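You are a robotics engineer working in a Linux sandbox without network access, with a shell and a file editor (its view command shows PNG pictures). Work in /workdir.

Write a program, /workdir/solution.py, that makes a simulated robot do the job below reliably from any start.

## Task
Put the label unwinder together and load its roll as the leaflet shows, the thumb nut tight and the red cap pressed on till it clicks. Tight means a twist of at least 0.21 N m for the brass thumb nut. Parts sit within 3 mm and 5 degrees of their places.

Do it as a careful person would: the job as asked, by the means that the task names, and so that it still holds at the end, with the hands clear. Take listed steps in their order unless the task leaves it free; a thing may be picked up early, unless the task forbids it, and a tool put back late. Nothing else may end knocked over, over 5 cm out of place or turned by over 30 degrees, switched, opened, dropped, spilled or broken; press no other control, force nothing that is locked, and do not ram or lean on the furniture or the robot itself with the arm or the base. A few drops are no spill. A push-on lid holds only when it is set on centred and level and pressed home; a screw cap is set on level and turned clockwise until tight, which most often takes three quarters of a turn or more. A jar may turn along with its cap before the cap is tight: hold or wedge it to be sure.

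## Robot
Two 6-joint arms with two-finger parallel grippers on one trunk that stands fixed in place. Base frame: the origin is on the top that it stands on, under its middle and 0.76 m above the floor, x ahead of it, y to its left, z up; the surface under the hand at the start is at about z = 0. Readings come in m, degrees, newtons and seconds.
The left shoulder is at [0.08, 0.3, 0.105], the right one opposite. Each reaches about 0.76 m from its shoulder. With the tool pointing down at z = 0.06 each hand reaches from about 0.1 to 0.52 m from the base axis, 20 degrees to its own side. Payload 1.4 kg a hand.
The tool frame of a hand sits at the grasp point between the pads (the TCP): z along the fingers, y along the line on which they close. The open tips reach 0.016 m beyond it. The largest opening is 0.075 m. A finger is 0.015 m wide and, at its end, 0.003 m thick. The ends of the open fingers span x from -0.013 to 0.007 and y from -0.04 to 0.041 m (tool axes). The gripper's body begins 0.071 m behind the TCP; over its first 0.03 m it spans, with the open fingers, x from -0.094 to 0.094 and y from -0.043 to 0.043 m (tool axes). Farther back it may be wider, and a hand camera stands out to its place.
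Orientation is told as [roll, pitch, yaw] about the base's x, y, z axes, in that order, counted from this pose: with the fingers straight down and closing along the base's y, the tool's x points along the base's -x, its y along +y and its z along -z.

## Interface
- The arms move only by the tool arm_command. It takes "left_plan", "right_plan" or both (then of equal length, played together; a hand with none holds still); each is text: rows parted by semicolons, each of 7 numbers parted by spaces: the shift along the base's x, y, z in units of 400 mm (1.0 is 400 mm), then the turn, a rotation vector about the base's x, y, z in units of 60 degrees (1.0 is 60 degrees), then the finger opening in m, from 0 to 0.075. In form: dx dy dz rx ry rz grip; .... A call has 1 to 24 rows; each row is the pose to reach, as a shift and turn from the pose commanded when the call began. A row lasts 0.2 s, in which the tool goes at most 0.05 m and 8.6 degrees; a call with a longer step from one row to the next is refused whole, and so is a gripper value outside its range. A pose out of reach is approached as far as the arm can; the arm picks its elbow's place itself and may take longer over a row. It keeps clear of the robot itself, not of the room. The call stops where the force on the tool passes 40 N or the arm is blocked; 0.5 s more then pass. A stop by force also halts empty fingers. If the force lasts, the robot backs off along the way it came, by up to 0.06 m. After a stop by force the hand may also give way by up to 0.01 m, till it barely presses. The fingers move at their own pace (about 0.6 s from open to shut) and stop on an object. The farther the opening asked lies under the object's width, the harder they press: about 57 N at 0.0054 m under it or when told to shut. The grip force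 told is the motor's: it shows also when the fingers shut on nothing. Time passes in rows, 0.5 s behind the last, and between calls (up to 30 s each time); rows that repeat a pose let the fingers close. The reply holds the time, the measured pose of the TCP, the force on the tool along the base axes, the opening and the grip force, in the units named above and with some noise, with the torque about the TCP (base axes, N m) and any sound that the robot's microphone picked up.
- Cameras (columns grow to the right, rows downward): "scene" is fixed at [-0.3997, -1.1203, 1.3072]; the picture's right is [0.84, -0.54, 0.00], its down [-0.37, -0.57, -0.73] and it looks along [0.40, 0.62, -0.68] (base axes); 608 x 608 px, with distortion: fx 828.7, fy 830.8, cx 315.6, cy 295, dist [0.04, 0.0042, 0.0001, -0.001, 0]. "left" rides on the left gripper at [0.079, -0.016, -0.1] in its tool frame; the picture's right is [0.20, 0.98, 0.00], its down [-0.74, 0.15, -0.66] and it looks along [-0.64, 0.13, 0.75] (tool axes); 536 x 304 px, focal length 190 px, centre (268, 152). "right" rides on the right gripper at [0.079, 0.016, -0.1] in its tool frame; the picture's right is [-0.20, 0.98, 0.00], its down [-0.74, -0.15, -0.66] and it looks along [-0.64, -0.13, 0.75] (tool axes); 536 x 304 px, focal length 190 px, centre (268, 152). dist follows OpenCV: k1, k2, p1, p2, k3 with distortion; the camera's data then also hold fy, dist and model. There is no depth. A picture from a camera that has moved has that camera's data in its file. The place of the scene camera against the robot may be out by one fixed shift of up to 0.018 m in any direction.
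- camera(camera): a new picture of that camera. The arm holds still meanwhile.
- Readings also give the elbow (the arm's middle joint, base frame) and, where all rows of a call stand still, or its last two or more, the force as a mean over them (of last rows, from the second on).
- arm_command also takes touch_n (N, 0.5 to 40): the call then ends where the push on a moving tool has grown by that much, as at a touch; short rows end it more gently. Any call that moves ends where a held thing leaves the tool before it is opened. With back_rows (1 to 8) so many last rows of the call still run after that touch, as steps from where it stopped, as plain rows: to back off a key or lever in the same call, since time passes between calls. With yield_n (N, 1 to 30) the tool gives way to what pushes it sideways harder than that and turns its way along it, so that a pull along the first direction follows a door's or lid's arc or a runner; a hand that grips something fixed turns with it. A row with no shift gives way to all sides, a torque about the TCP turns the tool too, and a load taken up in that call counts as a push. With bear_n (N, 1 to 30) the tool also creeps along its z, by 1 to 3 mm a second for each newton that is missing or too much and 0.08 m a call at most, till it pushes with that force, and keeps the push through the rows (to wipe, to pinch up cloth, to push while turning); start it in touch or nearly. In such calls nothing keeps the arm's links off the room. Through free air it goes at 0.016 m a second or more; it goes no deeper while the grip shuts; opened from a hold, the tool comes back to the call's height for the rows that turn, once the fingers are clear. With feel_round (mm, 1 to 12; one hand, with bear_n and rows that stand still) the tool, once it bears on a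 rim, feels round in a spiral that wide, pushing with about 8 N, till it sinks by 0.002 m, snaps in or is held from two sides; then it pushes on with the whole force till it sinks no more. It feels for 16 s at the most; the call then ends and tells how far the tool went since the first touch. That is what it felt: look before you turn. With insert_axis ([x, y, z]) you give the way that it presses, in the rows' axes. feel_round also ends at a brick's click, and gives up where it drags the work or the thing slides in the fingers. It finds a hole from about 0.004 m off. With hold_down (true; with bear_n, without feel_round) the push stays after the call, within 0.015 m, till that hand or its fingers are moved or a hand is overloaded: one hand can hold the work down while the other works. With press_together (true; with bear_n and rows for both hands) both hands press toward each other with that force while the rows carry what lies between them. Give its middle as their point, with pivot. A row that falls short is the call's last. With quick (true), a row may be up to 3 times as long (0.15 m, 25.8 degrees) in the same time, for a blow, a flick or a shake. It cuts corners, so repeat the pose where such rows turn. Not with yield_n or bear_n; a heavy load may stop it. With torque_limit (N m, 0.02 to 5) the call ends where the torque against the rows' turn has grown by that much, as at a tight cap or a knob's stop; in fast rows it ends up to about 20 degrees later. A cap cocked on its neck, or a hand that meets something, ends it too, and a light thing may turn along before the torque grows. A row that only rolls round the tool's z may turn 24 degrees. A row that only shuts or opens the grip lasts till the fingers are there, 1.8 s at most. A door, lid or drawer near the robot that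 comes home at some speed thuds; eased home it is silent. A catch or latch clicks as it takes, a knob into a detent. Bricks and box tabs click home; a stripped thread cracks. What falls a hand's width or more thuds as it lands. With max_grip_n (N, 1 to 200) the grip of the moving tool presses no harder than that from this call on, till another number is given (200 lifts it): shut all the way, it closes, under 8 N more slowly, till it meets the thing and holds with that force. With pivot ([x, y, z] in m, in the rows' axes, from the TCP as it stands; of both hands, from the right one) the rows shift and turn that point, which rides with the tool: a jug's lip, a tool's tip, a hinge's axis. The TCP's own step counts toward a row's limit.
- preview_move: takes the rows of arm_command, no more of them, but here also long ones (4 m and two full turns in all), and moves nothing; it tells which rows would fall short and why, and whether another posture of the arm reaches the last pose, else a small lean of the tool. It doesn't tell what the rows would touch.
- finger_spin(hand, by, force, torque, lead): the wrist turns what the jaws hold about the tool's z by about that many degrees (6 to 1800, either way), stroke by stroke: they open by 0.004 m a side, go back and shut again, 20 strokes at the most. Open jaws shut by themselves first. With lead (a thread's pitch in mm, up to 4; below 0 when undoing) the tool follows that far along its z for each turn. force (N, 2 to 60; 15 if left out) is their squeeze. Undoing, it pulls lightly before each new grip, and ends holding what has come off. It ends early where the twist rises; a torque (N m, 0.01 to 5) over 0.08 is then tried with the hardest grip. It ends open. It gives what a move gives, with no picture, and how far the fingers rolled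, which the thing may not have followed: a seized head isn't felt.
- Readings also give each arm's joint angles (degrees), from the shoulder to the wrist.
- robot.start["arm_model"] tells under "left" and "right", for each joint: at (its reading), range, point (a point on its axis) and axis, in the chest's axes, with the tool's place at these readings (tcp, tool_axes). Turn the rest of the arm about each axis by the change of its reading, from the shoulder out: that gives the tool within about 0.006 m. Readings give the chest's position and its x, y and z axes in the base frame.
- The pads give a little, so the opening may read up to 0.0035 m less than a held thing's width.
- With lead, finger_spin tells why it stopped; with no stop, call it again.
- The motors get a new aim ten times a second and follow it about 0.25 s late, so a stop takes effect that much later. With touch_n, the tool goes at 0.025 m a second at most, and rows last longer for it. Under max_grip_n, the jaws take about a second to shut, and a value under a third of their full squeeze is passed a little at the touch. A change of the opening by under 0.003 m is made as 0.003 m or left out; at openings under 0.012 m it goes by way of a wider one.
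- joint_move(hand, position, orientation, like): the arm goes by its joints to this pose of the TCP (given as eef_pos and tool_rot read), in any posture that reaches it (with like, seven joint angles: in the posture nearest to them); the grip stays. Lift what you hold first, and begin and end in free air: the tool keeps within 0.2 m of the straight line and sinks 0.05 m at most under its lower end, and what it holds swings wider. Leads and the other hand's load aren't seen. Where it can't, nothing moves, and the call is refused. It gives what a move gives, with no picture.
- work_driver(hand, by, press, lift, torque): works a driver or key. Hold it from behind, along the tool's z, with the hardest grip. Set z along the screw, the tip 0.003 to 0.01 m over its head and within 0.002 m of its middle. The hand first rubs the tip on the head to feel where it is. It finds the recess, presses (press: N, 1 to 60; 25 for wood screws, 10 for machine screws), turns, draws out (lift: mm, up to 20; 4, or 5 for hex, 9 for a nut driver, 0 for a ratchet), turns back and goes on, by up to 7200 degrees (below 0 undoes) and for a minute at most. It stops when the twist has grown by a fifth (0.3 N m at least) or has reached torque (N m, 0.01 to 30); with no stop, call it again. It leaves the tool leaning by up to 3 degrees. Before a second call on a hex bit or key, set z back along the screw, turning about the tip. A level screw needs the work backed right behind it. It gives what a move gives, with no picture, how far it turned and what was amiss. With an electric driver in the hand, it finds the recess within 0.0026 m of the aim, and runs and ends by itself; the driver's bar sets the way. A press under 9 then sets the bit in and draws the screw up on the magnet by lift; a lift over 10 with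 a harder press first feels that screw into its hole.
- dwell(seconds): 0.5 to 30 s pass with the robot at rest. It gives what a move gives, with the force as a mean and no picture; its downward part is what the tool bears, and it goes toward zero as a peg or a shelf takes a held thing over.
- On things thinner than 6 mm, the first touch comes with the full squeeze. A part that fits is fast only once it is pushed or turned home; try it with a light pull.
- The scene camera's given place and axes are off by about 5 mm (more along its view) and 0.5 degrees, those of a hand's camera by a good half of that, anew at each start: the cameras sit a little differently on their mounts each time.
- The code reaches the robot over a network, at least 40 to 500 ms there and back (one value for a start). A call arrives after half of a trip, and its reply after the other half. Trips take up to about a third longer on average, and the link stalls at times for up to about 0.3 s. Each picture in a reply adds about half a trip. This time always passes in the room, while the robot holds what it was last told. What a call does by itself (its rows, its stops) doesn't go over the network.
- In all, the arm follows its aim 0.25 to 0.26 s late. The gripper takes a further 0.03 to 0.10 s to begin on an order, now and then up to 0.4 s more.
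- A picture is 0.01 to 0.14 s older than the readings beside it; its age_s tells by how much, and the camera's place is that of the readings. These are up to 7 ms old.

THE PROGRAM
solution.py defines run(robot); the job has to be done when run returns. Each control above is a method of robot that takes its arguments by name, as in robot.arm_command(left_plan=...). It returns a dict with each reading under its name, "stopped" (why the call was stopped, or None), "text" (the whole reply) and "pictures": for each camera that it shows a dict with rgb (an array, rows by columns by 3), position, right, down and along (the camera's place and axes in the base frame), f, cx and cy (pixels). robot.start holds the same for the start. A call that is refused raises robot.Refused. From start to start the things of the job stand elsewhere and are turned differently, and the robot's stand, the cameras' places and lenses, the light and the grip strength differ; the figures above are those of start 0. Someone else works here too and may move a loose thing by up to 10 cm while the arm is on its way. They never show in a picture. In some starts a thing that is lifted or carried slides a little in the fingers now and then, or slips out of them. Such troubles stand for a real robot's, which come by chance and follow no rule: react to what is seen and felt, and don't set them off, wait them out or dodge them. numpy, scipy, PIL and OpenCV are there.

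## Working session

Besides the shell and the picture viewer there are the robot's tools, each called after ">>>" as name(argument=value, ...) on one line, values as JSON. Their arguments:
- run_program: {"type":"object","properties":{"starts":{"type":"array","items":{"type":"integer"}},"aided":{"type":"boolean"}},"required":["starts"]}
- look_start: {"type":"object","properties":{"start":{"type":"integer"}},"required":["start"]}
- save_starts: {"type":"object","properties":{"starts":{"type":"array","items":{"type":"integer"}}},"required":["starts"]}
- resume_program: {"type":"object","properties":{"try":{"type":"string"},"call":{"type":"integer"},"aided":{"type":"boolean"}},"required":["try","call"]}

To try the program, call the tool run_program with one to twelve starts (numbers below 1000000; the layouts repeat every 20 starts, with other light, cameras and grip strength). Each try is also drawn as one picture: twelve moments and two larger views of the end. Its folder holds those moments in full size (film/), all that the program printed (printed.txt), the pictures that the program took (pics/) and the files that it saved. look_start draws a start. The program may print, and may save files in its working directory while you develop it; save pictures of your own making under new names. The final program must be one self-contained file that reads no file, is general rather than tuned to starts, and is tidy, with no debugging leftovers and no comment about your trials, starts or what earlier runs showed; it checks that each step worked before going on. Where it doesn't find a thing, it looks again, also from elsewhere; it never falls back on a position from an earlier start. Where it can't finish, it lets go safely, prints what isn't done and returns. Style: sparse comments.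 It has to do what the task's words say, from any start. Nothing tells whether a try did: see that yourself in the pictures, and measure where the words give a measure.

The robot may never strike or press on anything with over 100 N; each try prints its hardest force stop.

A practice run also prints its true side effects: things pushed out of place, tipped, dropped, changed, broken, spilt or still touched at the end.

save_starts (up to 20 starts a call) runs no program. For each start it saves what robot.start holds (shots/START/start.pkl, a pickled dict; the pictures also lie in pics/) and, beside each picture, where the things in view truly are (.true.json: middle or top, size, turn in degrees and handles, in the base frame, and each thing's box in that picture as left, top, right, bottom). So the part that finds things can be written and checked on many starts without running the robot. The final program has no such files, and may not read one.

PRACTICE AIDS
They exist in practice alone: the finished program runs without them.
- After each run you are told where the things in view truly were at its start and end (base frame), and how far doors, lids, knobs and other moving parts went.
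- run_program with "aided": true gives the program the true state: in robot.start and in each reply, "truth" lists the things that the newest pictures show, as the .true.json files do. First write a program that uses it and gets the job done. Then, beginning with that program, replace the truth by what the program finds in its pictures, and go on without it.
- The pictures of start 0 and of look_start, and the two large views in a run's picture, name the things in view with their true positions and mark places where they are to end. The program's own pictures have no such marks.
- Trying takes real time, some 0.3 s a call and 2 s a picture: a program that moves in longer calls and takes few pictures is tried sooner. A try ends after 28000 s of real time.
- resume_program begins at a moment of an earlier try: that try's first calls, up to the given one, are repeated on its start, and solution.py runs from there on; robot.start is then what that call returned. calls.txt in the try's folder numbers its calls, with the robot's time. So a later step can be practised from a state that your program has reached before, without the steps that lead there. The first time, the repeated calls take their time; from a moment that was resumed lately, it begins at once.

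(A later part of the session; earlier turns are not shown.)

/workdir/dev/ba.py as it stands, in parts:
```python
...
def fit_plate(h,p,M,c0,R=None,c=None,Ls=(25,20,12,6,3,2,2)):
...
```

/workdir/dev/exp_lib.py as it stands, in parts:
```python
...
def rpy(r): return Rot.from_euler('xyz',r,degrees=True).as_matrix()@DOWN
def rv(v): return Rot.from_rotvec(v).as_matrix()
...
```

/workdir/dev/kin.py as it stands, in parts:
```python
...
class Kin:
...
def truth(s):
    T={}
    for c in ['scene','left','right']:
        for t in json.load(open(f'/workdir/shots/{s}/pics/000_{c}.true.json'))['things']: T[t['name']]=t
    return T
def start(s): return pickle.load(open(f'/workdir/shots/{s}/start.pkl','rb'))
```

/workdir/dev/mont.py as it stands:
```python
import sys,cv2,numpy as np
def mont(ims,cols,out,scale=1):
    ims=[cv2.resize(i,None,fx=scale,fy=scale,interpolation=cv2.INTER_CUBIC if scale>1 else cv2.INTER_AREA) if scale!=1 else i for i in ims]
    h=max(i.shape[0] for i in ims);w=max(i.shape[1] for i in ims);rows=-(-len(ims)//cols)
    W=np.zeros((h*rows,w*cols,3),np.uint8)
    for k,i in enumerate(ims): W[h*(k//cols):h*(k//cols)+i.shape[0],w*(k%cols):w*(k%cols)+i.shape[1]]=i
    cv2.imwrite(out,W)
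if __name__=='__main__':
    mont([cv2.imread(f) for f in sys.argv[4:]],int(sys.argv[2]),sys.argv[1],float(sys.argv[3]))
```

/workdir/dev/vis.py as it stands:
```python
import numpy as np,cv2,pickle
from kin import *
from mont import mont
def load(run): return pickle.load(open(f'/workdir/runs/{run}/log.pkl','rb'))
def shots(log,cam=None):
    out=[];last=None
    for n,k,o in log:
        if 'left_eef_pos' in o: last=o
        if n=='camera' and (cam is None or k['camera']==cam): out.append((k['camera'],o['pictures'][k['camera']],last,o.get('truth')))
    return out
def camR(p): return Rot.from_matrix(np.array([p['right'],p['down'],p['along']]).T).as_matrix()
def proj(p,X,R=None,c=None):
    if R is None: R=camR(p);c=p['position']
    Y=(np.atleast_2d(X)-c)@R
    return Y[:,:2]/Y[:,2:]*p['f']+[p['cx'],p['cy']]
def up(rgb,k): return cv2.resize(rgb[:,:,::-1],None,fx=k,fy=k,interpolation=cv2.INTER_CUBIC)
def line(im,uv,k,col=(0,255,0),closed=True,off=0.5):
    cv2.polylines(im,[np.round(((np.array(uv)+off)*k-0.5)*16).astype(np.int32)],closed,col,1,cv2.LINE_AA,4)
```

View /tmp/m.png

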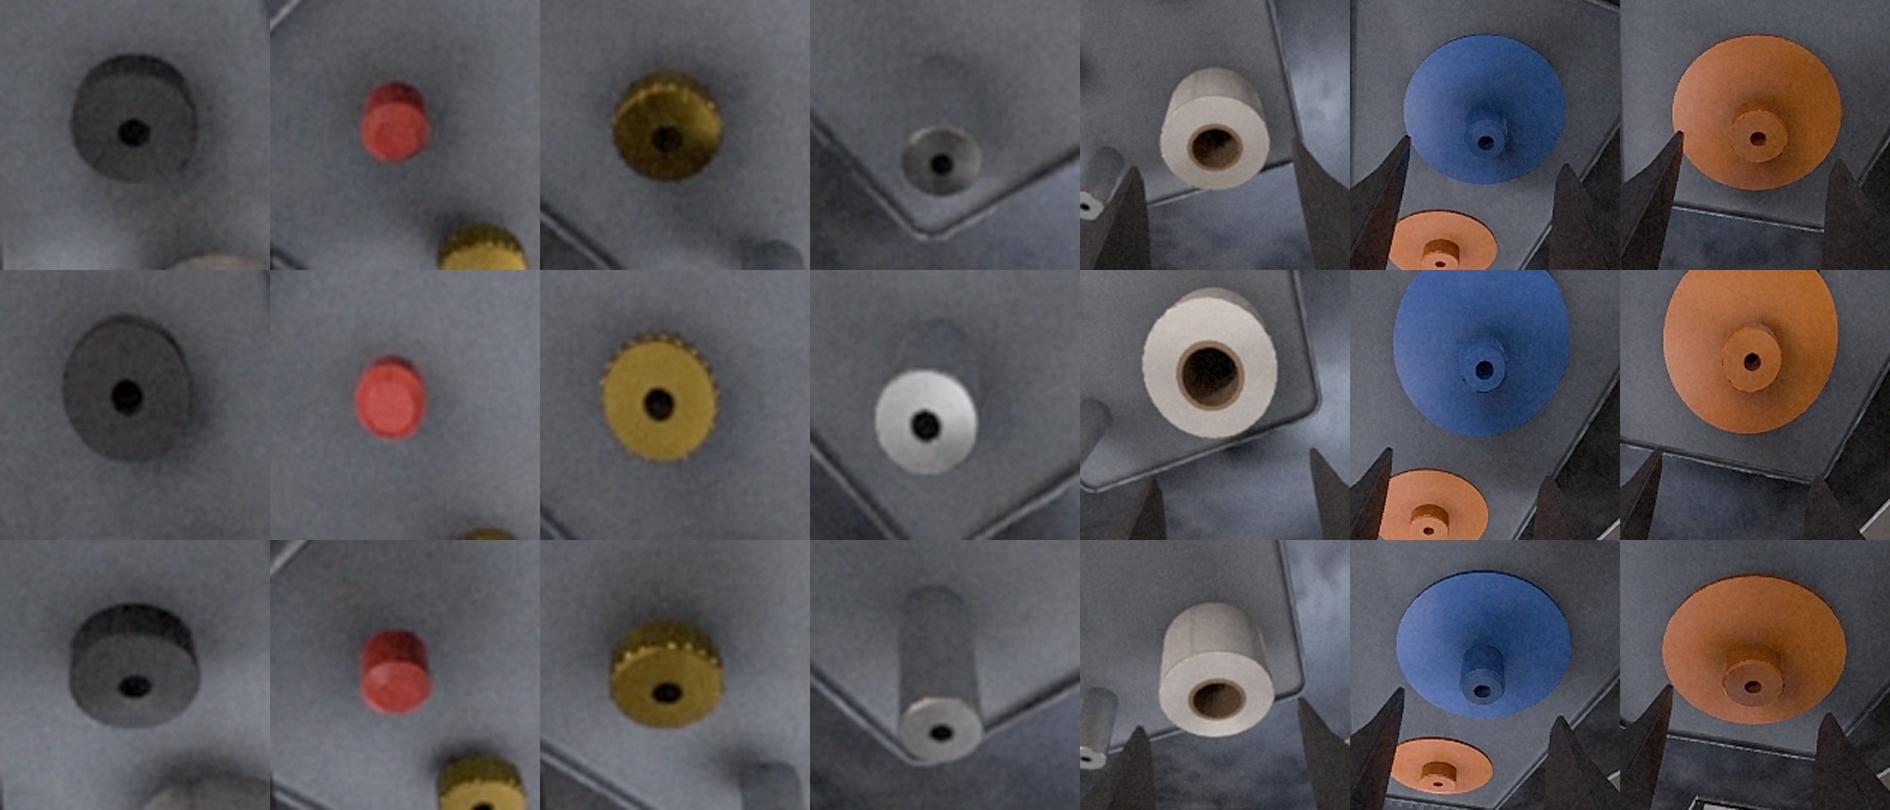

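View /tmp/m2.png

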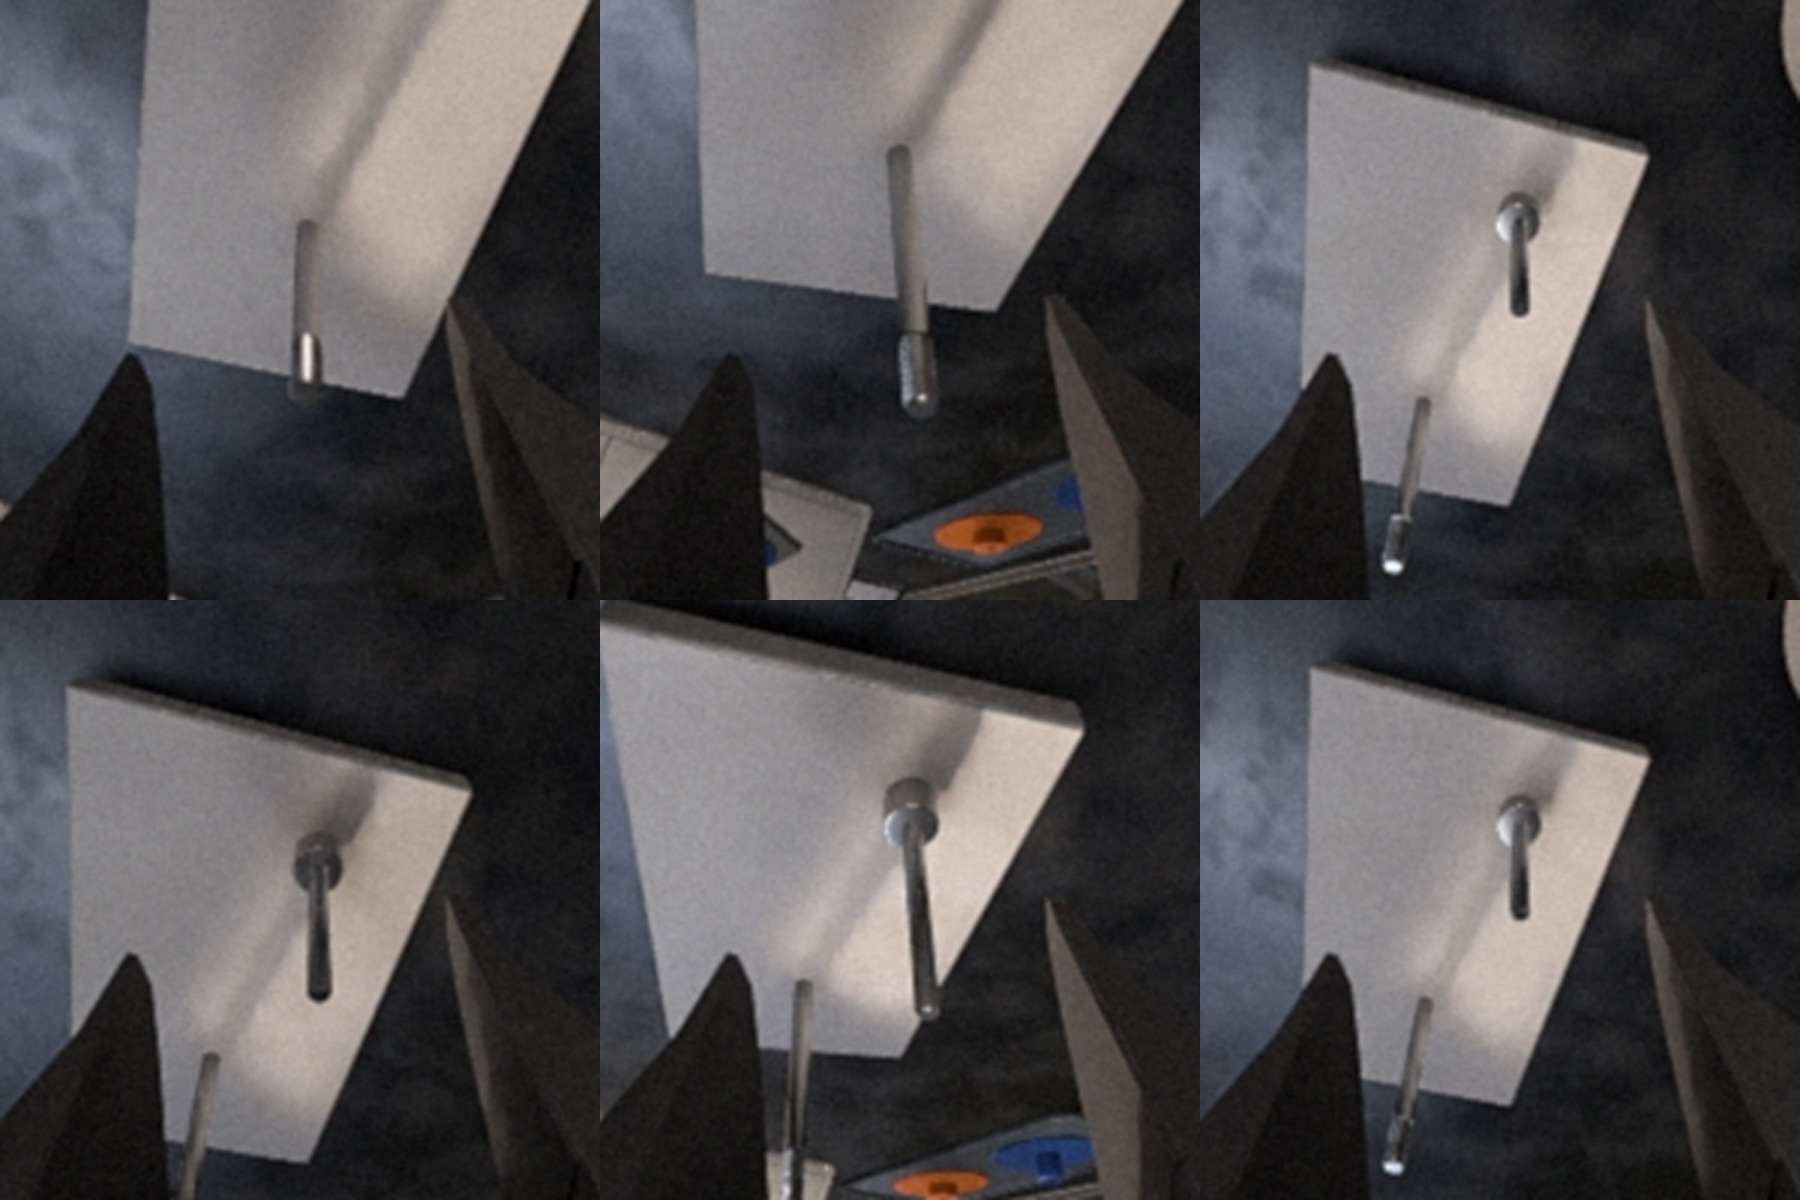

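```bash
cd /workdir/dev; cat > t4.py <<'EOF'
from ba import *
S=shots(load('003_start1'))+shots(load('004_start1'))[15:22]
b=truth(1)['unwinder base'];M=rv([0,0,np.radians(b['yaw'])]);c0=np.array(b['centre'])*[1,1,0]
true=pickle.load(open('/tmp/true_right.pkl','rb'))+pickle.load(open('/tmp/true_left.pkl','rb'))
for h,p,o,_ in S[24:]: true.append(fit_plate(h,p,M,c0)[:2])
# rectified views: unwrap the vertical plane through each post facing the camera
def unwrap(k,xy,z0,z1,w=.012,res=.0002):
    h,p,o,_=S[k];R,c=true[k];a=M@np.r_[xy,0]+c0;d=a-c;s=np.array([-d[1],d[0],0]);s/=np.linalg.norm(s)
    U,Z=np.meshgrid(np.arange(-w,w,res)+res/2,np.arange(z1,z0,-res))
    X=a+U[...,None]*s+Z[...,None]*[0,0,1];uv=proj(p,X.reshape(-1,3),R,c).reshape(*U.shape,2)-.5
    im=cv2.remap(p['rgb'][:,:,::-1],uv[...,0].astype('f'),uv[...,1].astype('f'),cv2.INTER_CUBIC)
    im=(255*(im/255.)**.7).astype(np.uint8)
    for z in np.arange(0,z1,.01): cv2.line(im,(0,int((z1-z)/res)),(8,int((z1-z)/res)),(0,255,0),1)
    for u in (-.004,.004): im[::6,int((u+w)/res)]=(0,0,255)
    return im
import sys
ks=[1,2,3,5,6,9,13,14,15,17,18,21,24,25,28]
mont([unwrap(k,[-.035,0],0,.12) for k in ks]+[unwrap(k,[.068,-.02],0,.12) for k in [1,2,3,5,7,8,13,14,15,18,20,26,27,28,29]],15,'/tmp/m.png')
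EOF
python3 t4.py
```

```text
(no output)
```

View /tmp/m.png

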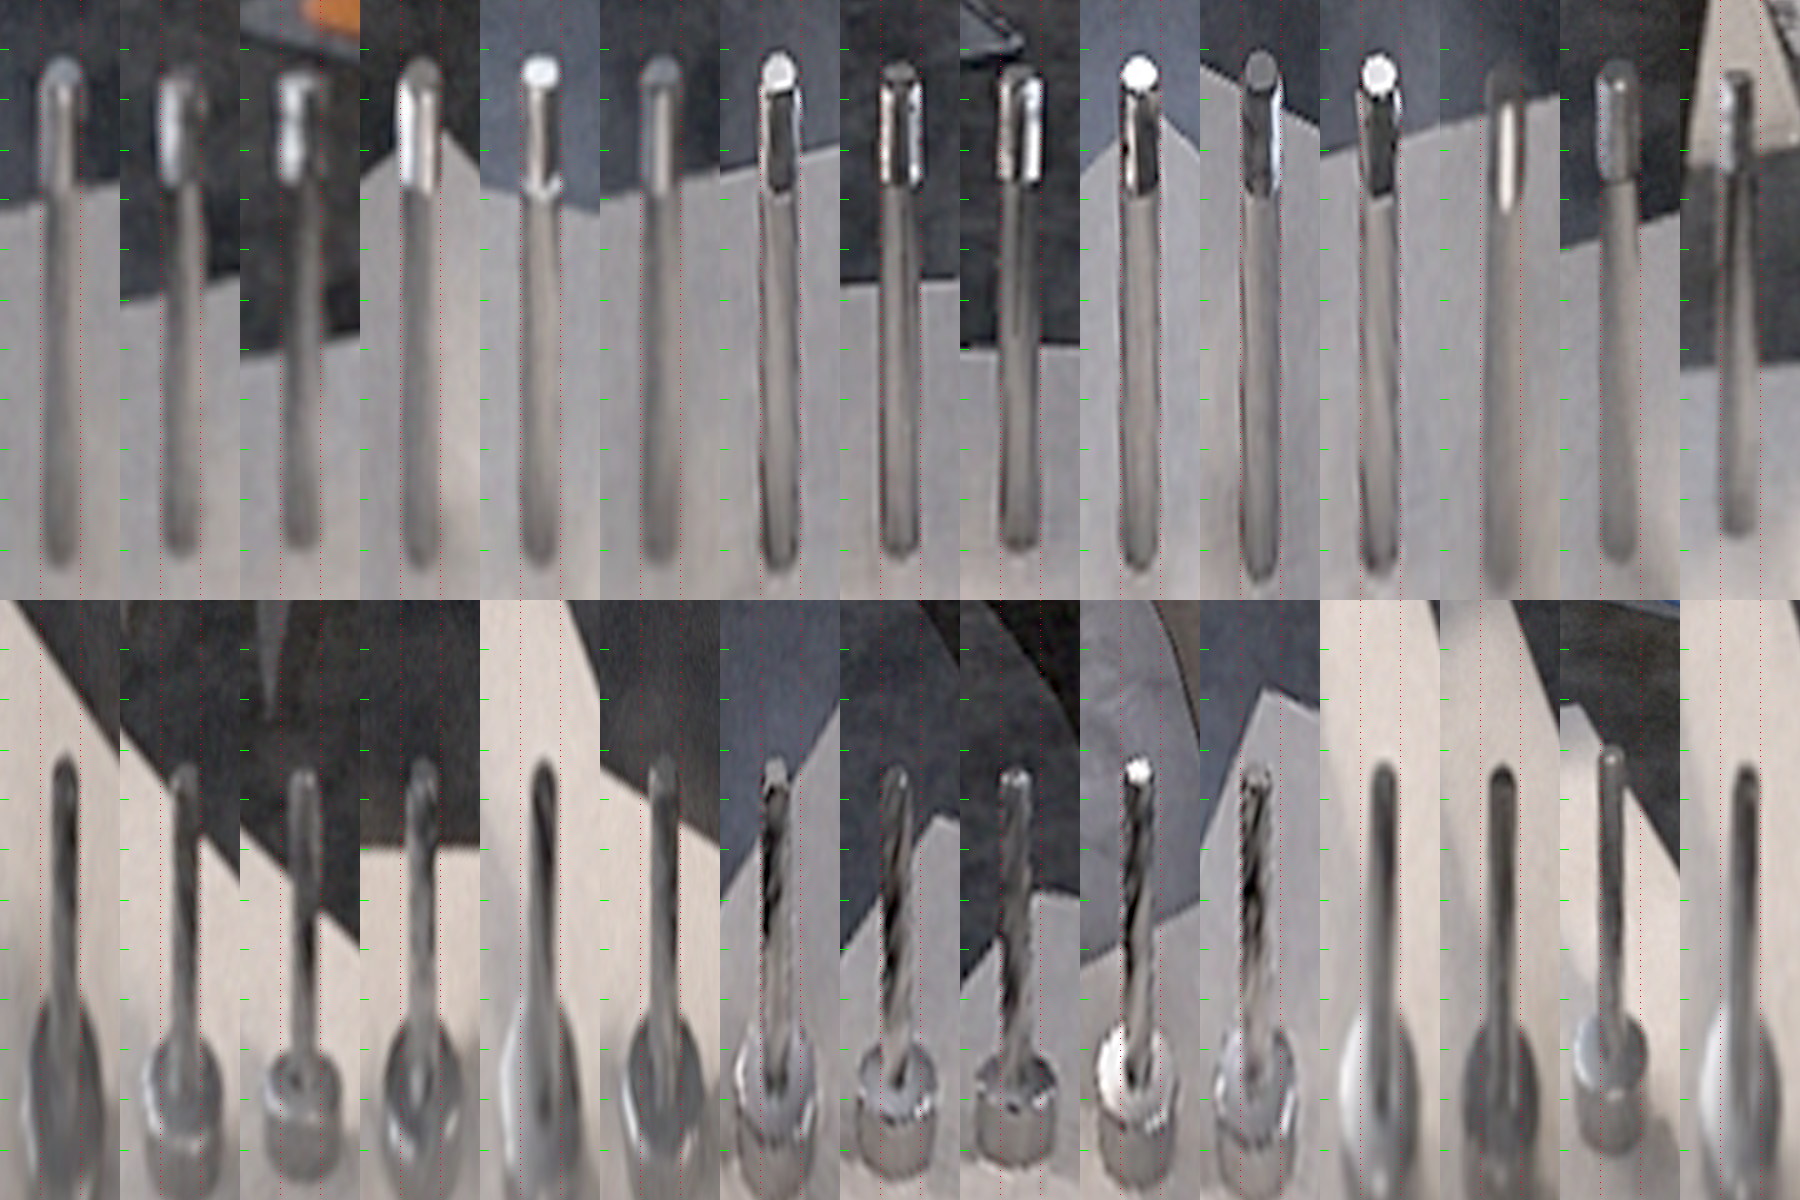

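```bash
cd /workdir/dev; cat > t5.py <<'EOF'
from vis import *
S=shots(load('004_start1'))
ims=[]
for i in [21,23,25,26,34,36,38,39]:
    h,p,o,_=S[i];im=up(p['rgb'][90:270,140:400],2);ims.append((255*(im/255.)**.55).astype(np.uint8))
mont(ims,4,'/tmp/m.png',.9)
EOF
python3 t5.py
```

```text
(no output)
```

View /tmp/m.png

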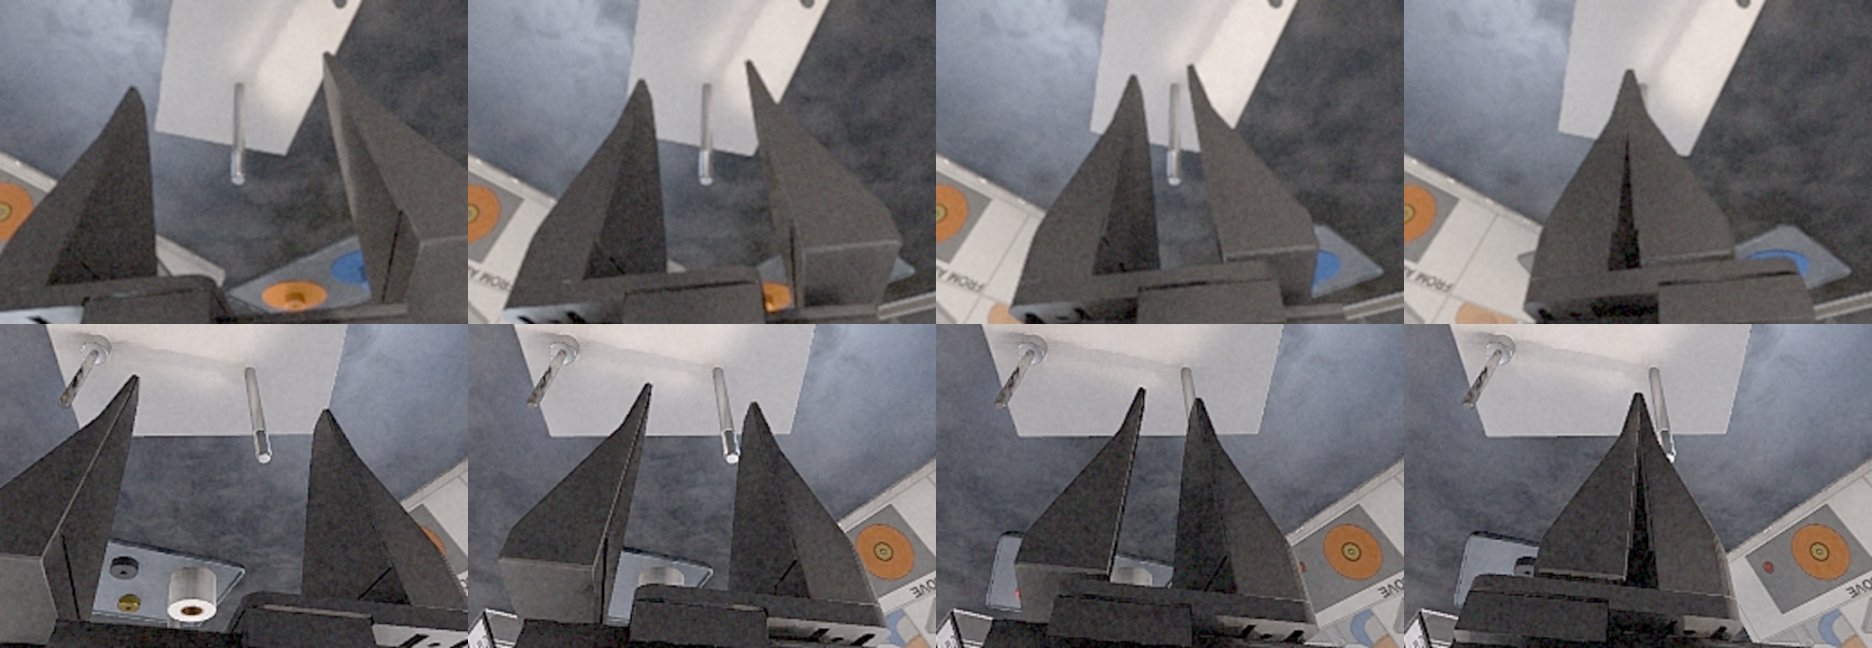

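```bash
cd /workdir/dev; cat > t6.py <<'EOF'
from vis import *
S=shots(load('004_start1'))
MR=Rot.from_matrix(np.array([[-.2022,-.7384,-.6431],[.9793,-.1526,-.1330],[0,-.6568,.7540]])).as_matrix()
F=np.diag([1,-1,1])
mount={'right':(rv(np.radians([.22,.19,-.03]))@MR,np.array([.079,.016,-.1003])+np.array([-.3,1.1,-.9])*1e-3),
'left':(rv(np.radians([.54,.08,0]))@F@MR@np.diag([-1,1,1]),np.array([.079,-.016,-.1003])+np.array([2.5,.2,-2.2])*1e-3)}
ims=[]
for i in [21,23,34,36]:
    h,p,o,_=S[i];R,c=mount[h];y=-np.sign(c[1])*o[h+'_opening']/2
    res=.0002;X,Z=np.meshgrid(np.arange(-.06,.03,res),np.arange(-.07,.03,res))
    uv=proj(p,np.c_[X.ravel(),np.full(X.size,y),Z.ravel()],R,c).reshape(*X.shape,2)-.5
    im=cv2.remap(p['rgb'][:,:,::-1],uv[...,0].astype('f'),uv[...,1].astype('f'),cv2.INTER_CUBIC)
    im=(255*(im/255.)**.5).astype(np.uint8)
    im[::50,::4]=(0,255,0);im[::4,::50]=(0,255,0);cv2.circle(im,(300,350),4,(0,0,255),-1)
    ims.append(im)
mont(ims,4,'/tmp/m.png')
EOF
python3 t6.py
```

```text
(no output)
```

View /tmp/m.png

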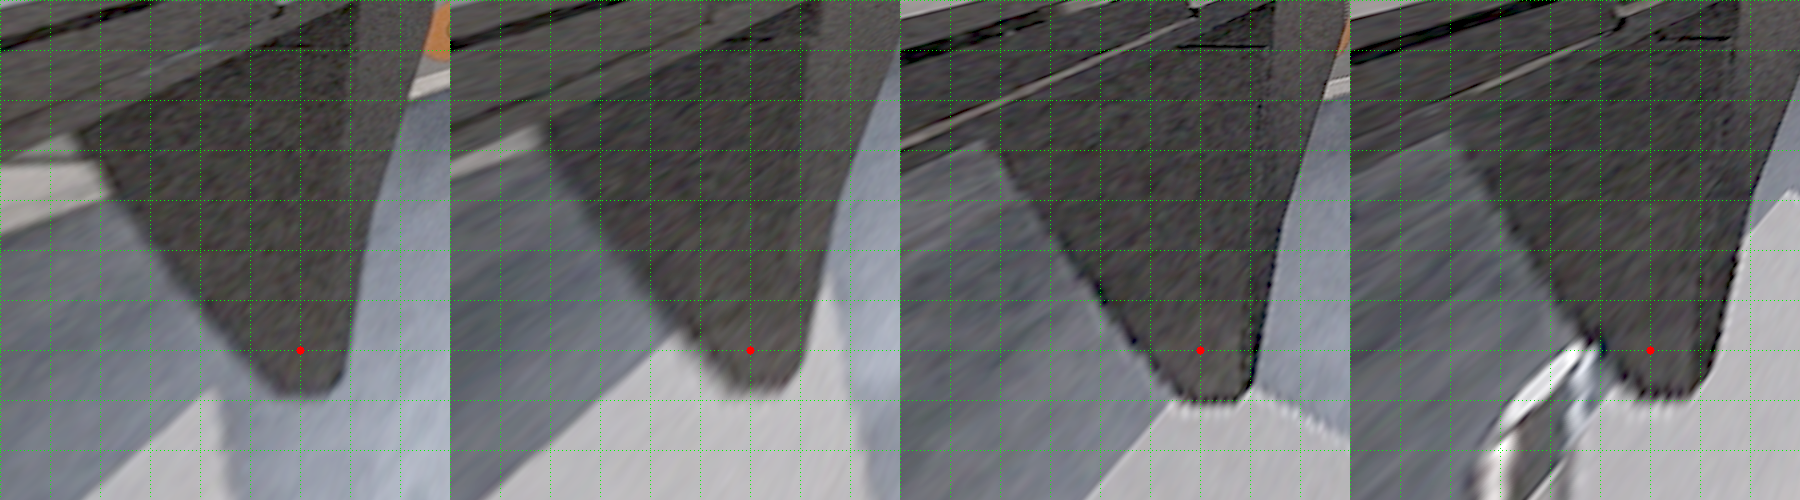

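```bash
cd /workdir/dev; python3 - <<'EOF'
from vis import *
for h in ['right','left']:
    Rs=[];ps=[]
    for s in range(20):
        st=start(s);p=st['pictures'][h];R=rpy(st[h+'_tool_rot']);Rs.append(R.T@camR(p));ps.append(R.T@(p['position']-st[h+'_eef_pos']))
    for r in ['003_start1','004_start1']:
        for _,p,o,_ in shots(load(r),h):
            R=rpy(o[h+'_tool_rot']);Rs.append(R.T@camR(p));ps.append(R.T@(p['position']-o[h+'_eef_pos']))
    m=Rot.from_matrix(Rs).mean();print(h,np.mean(ps,0).round(5),np.std(ps,0).round(5),m.as_matrix().round(4),np.degrees((Rot.from_matrix(Rs)*m.inv()).as_rotvec().std(0)))
for s in range(20):
    T=truth(s);print(s,[(n,t['centre'],t['size'],t['yaw']) for n,t in T.items() if 'carton' in n or 'leaf' in n]) if s in(3,4,9,12,17,18) else 0
K=Kin(start(0),'right');print(K.pt,K.ax)
EOF
cat > a_core.py <<'EOF'
"""Assembles the label unwinder: collar, blue flange, roll, orange flange, thumb nut, roller, cap.

The arms' readings are off by degrees, so every hand picture feeds one filter that tracks the joint
errors, the camera mounts and the places of all things from their edges.
"""
import cv2
import numpy as np
from scipy.ndimage import gaussian_filter1d
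from scipy.spatial.transform import Rotation

MM = 0.001
DEG = np.pi / 180
UP = np.array([0.0, 0.0, 1.0])
JOINTS = [0, 1, 3, 4, 5, 6]

PLATE_HALF = np.array([0.1, 0.06])
PLATE_TOP = 0.014
TRAY_FLOOR = 0.004
SPINDLE = np.array([-0.035, 0.0, 0.107])
POST = np.array([0.0688, -0.0204, 0.087])
FOOT_TOP = 0.026


def rot(vector):
    return cv2.Rodrigues(np.asarray(vector, float))[0]


def rotvec(matrix):
    return Rotation.from_matrix(matrix).as_rotvec()


def frame(position=(0, 0, 0), axes=None):
    pose = np.eye(4)
    pose[:3, 3] = position
    if axes is not None:
        pose[:3, :3] = axes
    return pose


def inverse(pose):
    return frame(-pose[:3, 3] @ pose[:3, :3], pose[:3, :3].T)


def apply(pose, points):
    return np.asarray(points) @ pose[:3, :3].T + pose[:3, 3]


def about(point, vector):
    axes = rot(vector)
    return frame(point - axes @ point, axes)


def unit(vectors):
    return vectors / (np.linalg.norm(vectors, axis=-1, keepdims=True) + 1e-12)


def heading(angle):
    return np.array([np.cos(angle), np.sin(angle), 0.0])


def wrap(angle):
    return (angle + np.pi) % (2 * np.pi) - np.pi


def tool_axes(yaw, lean=0.0, roll=0.0):
    """Fingers down, their tips leaning towards the heading yaw."""
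    return rot(UP * yaw) @ rot([0, -lean, 0]) @ rot([roll, 0, 0]) @ np.diag([-1.0, 1.0, -1.0])


class Belief:
    """One Gaussian over all that is estimated."""

    def __init__(self):
        self.mean = np.zeros(0)
        self.cov = np.zeros((0, 0))

    def add(self, sigma, mean=0.0):
        old, new = len(self.mean), len(sigma)
        self.mean = np.pad(self.mean, (0, new))
        self.cov = np.pad(self.cov, (0, new))
        index = np.arange(old, old + new)
        self.reset(index, mean, sigma)
        return index

    def reset(self, index, mean, sigma):
        self.mean[index] = mean
        self.cov[index, :] = 0
        self.cov[:, index] = 0
        self.cov[index, index] = np.square(sigma)

    def loosen(self, index, sigma):
        self.cov[index, index] += np.square(sigma)

    def fade(self, index, keep, sigma):
        self.mean[index] *= keep
        self.cov[index, :] *= keep[:, None]
        self.cov[:, index] *= keep
        self.loosen(index, sigma * np.sqrt(1 - keep ** 2))

    def sigma(self, index):
        return np.sqrt(self.cov[index, index])


class Chain:
    """The arm's nominal kinematics."""

    def __init__(self, start, side):
        model = start["arm_model"][side]
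        chest = frame(start["chest position"], np.array(start["chest axes"], float).T)
        self.zero = np.array(model["at"])[JOINTS] * DEG
        self.limits = np.array(model["range"])[JOINTS] * DEG
        self.points = apply(chest, np.array(model["point"])[JOINTS])
        self.axes = unit(np.array(model["axis"])[JOINTS] @ chest[:3, :3].T)
        self.tool = chest @ frame(model["tcp"], rot(rotvec(np.array(model["tool_axes"]).T)))
        self.root = self.points[0] * [1, 1, 0]

    def forward(self, angles):
        pose, points, axes = np.eye(4), [], []
        for point, axis, change in zip(self.points, self.axes, angles - self.zero):
            points.append(apply(pose, point))
            axes.append(pose[:3, :3] @ axis)
            pose = pose @ about(point, axis * change)
        return pose @ self.tool, np.array(points), np.array(axes)

    def polar(self, position):
        offset = position[:2] - self.root[:2]
        return np.hypot(*offset), np.arctan2(offset[1], offset[0])

    def solve(self, goal, margin=3 * DEG):
        """Joint angles for the pose, or None where it is out of easy reach."""
        bearing = self.polar(goal[:3, 3])[1]
        yaw = np.arctan2(-goal[0, 1], goal[1, 1])
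        angles = np.array([bearing * self.axes[0, 2], 0.3, 1.4, 1.3, np.pi / 2, wrap(yaw - bearing) * self.axes[5, 2]])
        low, high = self.limits[:, 0] + margin, self.limits[:, 1] - margin
        low[2] = 20 * DEG
        for _ in range(15):
            pose, points, axes = self.forward(angles)
            error = np.r_[goal[:3, 3] - pose[:3, 3], rotvec(goal[:3, :3] @ pose[:3, :3].T)]
            if np.abs(error).max() < 2e-4:
                return angles
            jacobian = np.vstack([np.cross(axes, pose[:3, 3] - points).T, axes.T])
            step = np.linalg.solve(jacobian.T @ jacobian + 1e-6 * np.eye(6), jacobian.T @ error)
            angles = np.clip(angles + step / max(1.0, np.abs(step).max() / 0.5), low, high)
        return None


class Posture:
    """A read tool pose with the joint axes about which its errors act."""

    def __init__(self, chain, angles, read):
        self.angles, self.read = angles, read
        _, self.points, self.axes = chain.forward(angles)
        weight_at = apply(read, [-0.04, 0, -0.12])
        self.levers = np.sum(self.axes * np.cross(weight_at - self.points, -UP), axis=1)


class ArmErrors:
    """Joint offsets, sag under gravity, play and the camera's mount."""

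    PLAY = np.array([0.08, 0.06, 0.06, 0.08, 0.12, 0.2]) * DEG

    def __init__(self, belief, side):
        self.belief = belief
        sign = 1.0 if side == "right" else -1.0
        along = [-0.643, -0.133 * sign, 0.7542]
        right = [-0.2026 * sign, 0.9793, 0.0]
        axes = rot(rotvec(np.array([right, np.cross(along, right), along]).T))
        self.nominal_mount = frame([0.079, 0.016 * sign, -0.1003], axes)
        self.offset = belief.add(np.array([0.6, 0.8, 0.8, 1.5, 2.0, 2.0]) * DEG)
        self.sag = belief.add(np.array([0.01, 2, 3, 4, 4, 0.01]) * DEG, np.array([0, 2, 3, 3, 3, 0]) * DEG)
        self.play = belief.add(self.PLAY)
        self.mount = belief.add([2 * MM] * 3 + [0.35 * DEG] * 3)
        self.index = np.r_[self.offset, self.sag, self.play, self.mount]
        self.last_angles = None

    def moved_to(self, angles):
        if self.last_angles is not None:
            keep = 0.9 * np.exp(-np.abs(angles - self.last_angles) / (10 * DEG))
            self.belief.fade(self.play, keep, self.PLAY)
        self.last_angles = angles

    def tool(self, posture, x):
        pose = np.eye(4)
        errors = x[self.offset] + x[self.play] + x[self.sag] * posture.levers
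        for point, axis, error in zip(posture.points, posture.axes, errors):
            pose = pose @ about(point, axis * error)
        return pose @ posture.read

    def camera(self, x):
        """The camera in the tool frame."""
        shift, turn = x[self.mount[:3]], x[self.mount[3:]]
        return frame(self.nominal_mount[:3, 3] + shift, rot(turn) @ self.nominal_mount[:3, :3])
EOF
```

```text
right [ 0.07901  0.01613 -0.10035] [0.00025 0.00024 0.00022] [[-2.018e-01 -7.384e-01 -6.434e-01]
 [ 9.794e-01 -1.524e-01 -1.323e-01]
 [-3.000e-04 -6.569e-01  7.540e-01]] [0.04825225 0.0677503  0.07122831]
left [ 0.07824 -0.01629 -0.10048] [0.00025 0.00035 0.00019] [[ 2.035e-01 -7.385e-01 -6.428e-01]
 [ 9.791e-01  1.532e-01  1.340e-01]
 [-5.000e-04 -6.566e-01  7.543e-01]] [0.05582285 0.0642279  0.06853315]
3 [('tall carton', [0.367, 0.595, 0.143], [0.25, 0.272, 0.285], -97.0)]
4 [('label unwinder leaflet', [0.545, -0.216, 0.133], [0.42, 0.193, 0.265], -89.0), ('tall carton', [0.317, 0.545, 0.143], [0.25, 0.272, 0.285], -97.0), ('flat carton', [0.623, 0.506, 0.053], [0.22, 0.243, 0.105], -100.0)]
9 [('label unwinder leaflet', [0.52, -0.163, 0.133], [0.42, 0.193, 0.265], -94.0), ('tall carton', [0.317, 0.595, 0.143], [0.25, 0.272, 0.285], -97.0), ('flat carton', [0.623, 0.556, 0.053], [0.22, 0.243, 0.105], -100.0)]
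12 [('tall carton', [0.317, 0.545, 0.143], [0.25, 0.272, 0.285], -97.0)]
17 [('label unwinder leaflet', [0.497, -0.068, 0.133], [0.42, 0.193, 0.265], -80.0)]
18 [('tall carton', [0.367, 0.545, 0.143], [0.25, 0.272, 0.285], -97.0)]
[[ 0.0598 -0.2999  0.0641]
 [ 0.0798 -0.2997  0.105 ]
 [ 0.1983 -0.2989  0.341 ]
 [ 0.4494 -0.2973  0.3649]
 [ 0.4872 -0.297   0.29  ]
 [ 0.4468 -0.2971  0.2556]] [[ 0.          0.          1.        ]
 [-0.00669985  0.99997756  0.        ]
 [-0.00669985  0.99997756  0.        ]
 [-0.00669985  0.99997756  0.        ]
 [-0.99970839 -0.00670006  0.02320019]
 [-0.0233002   0.00630005 -0.99970866]]
```

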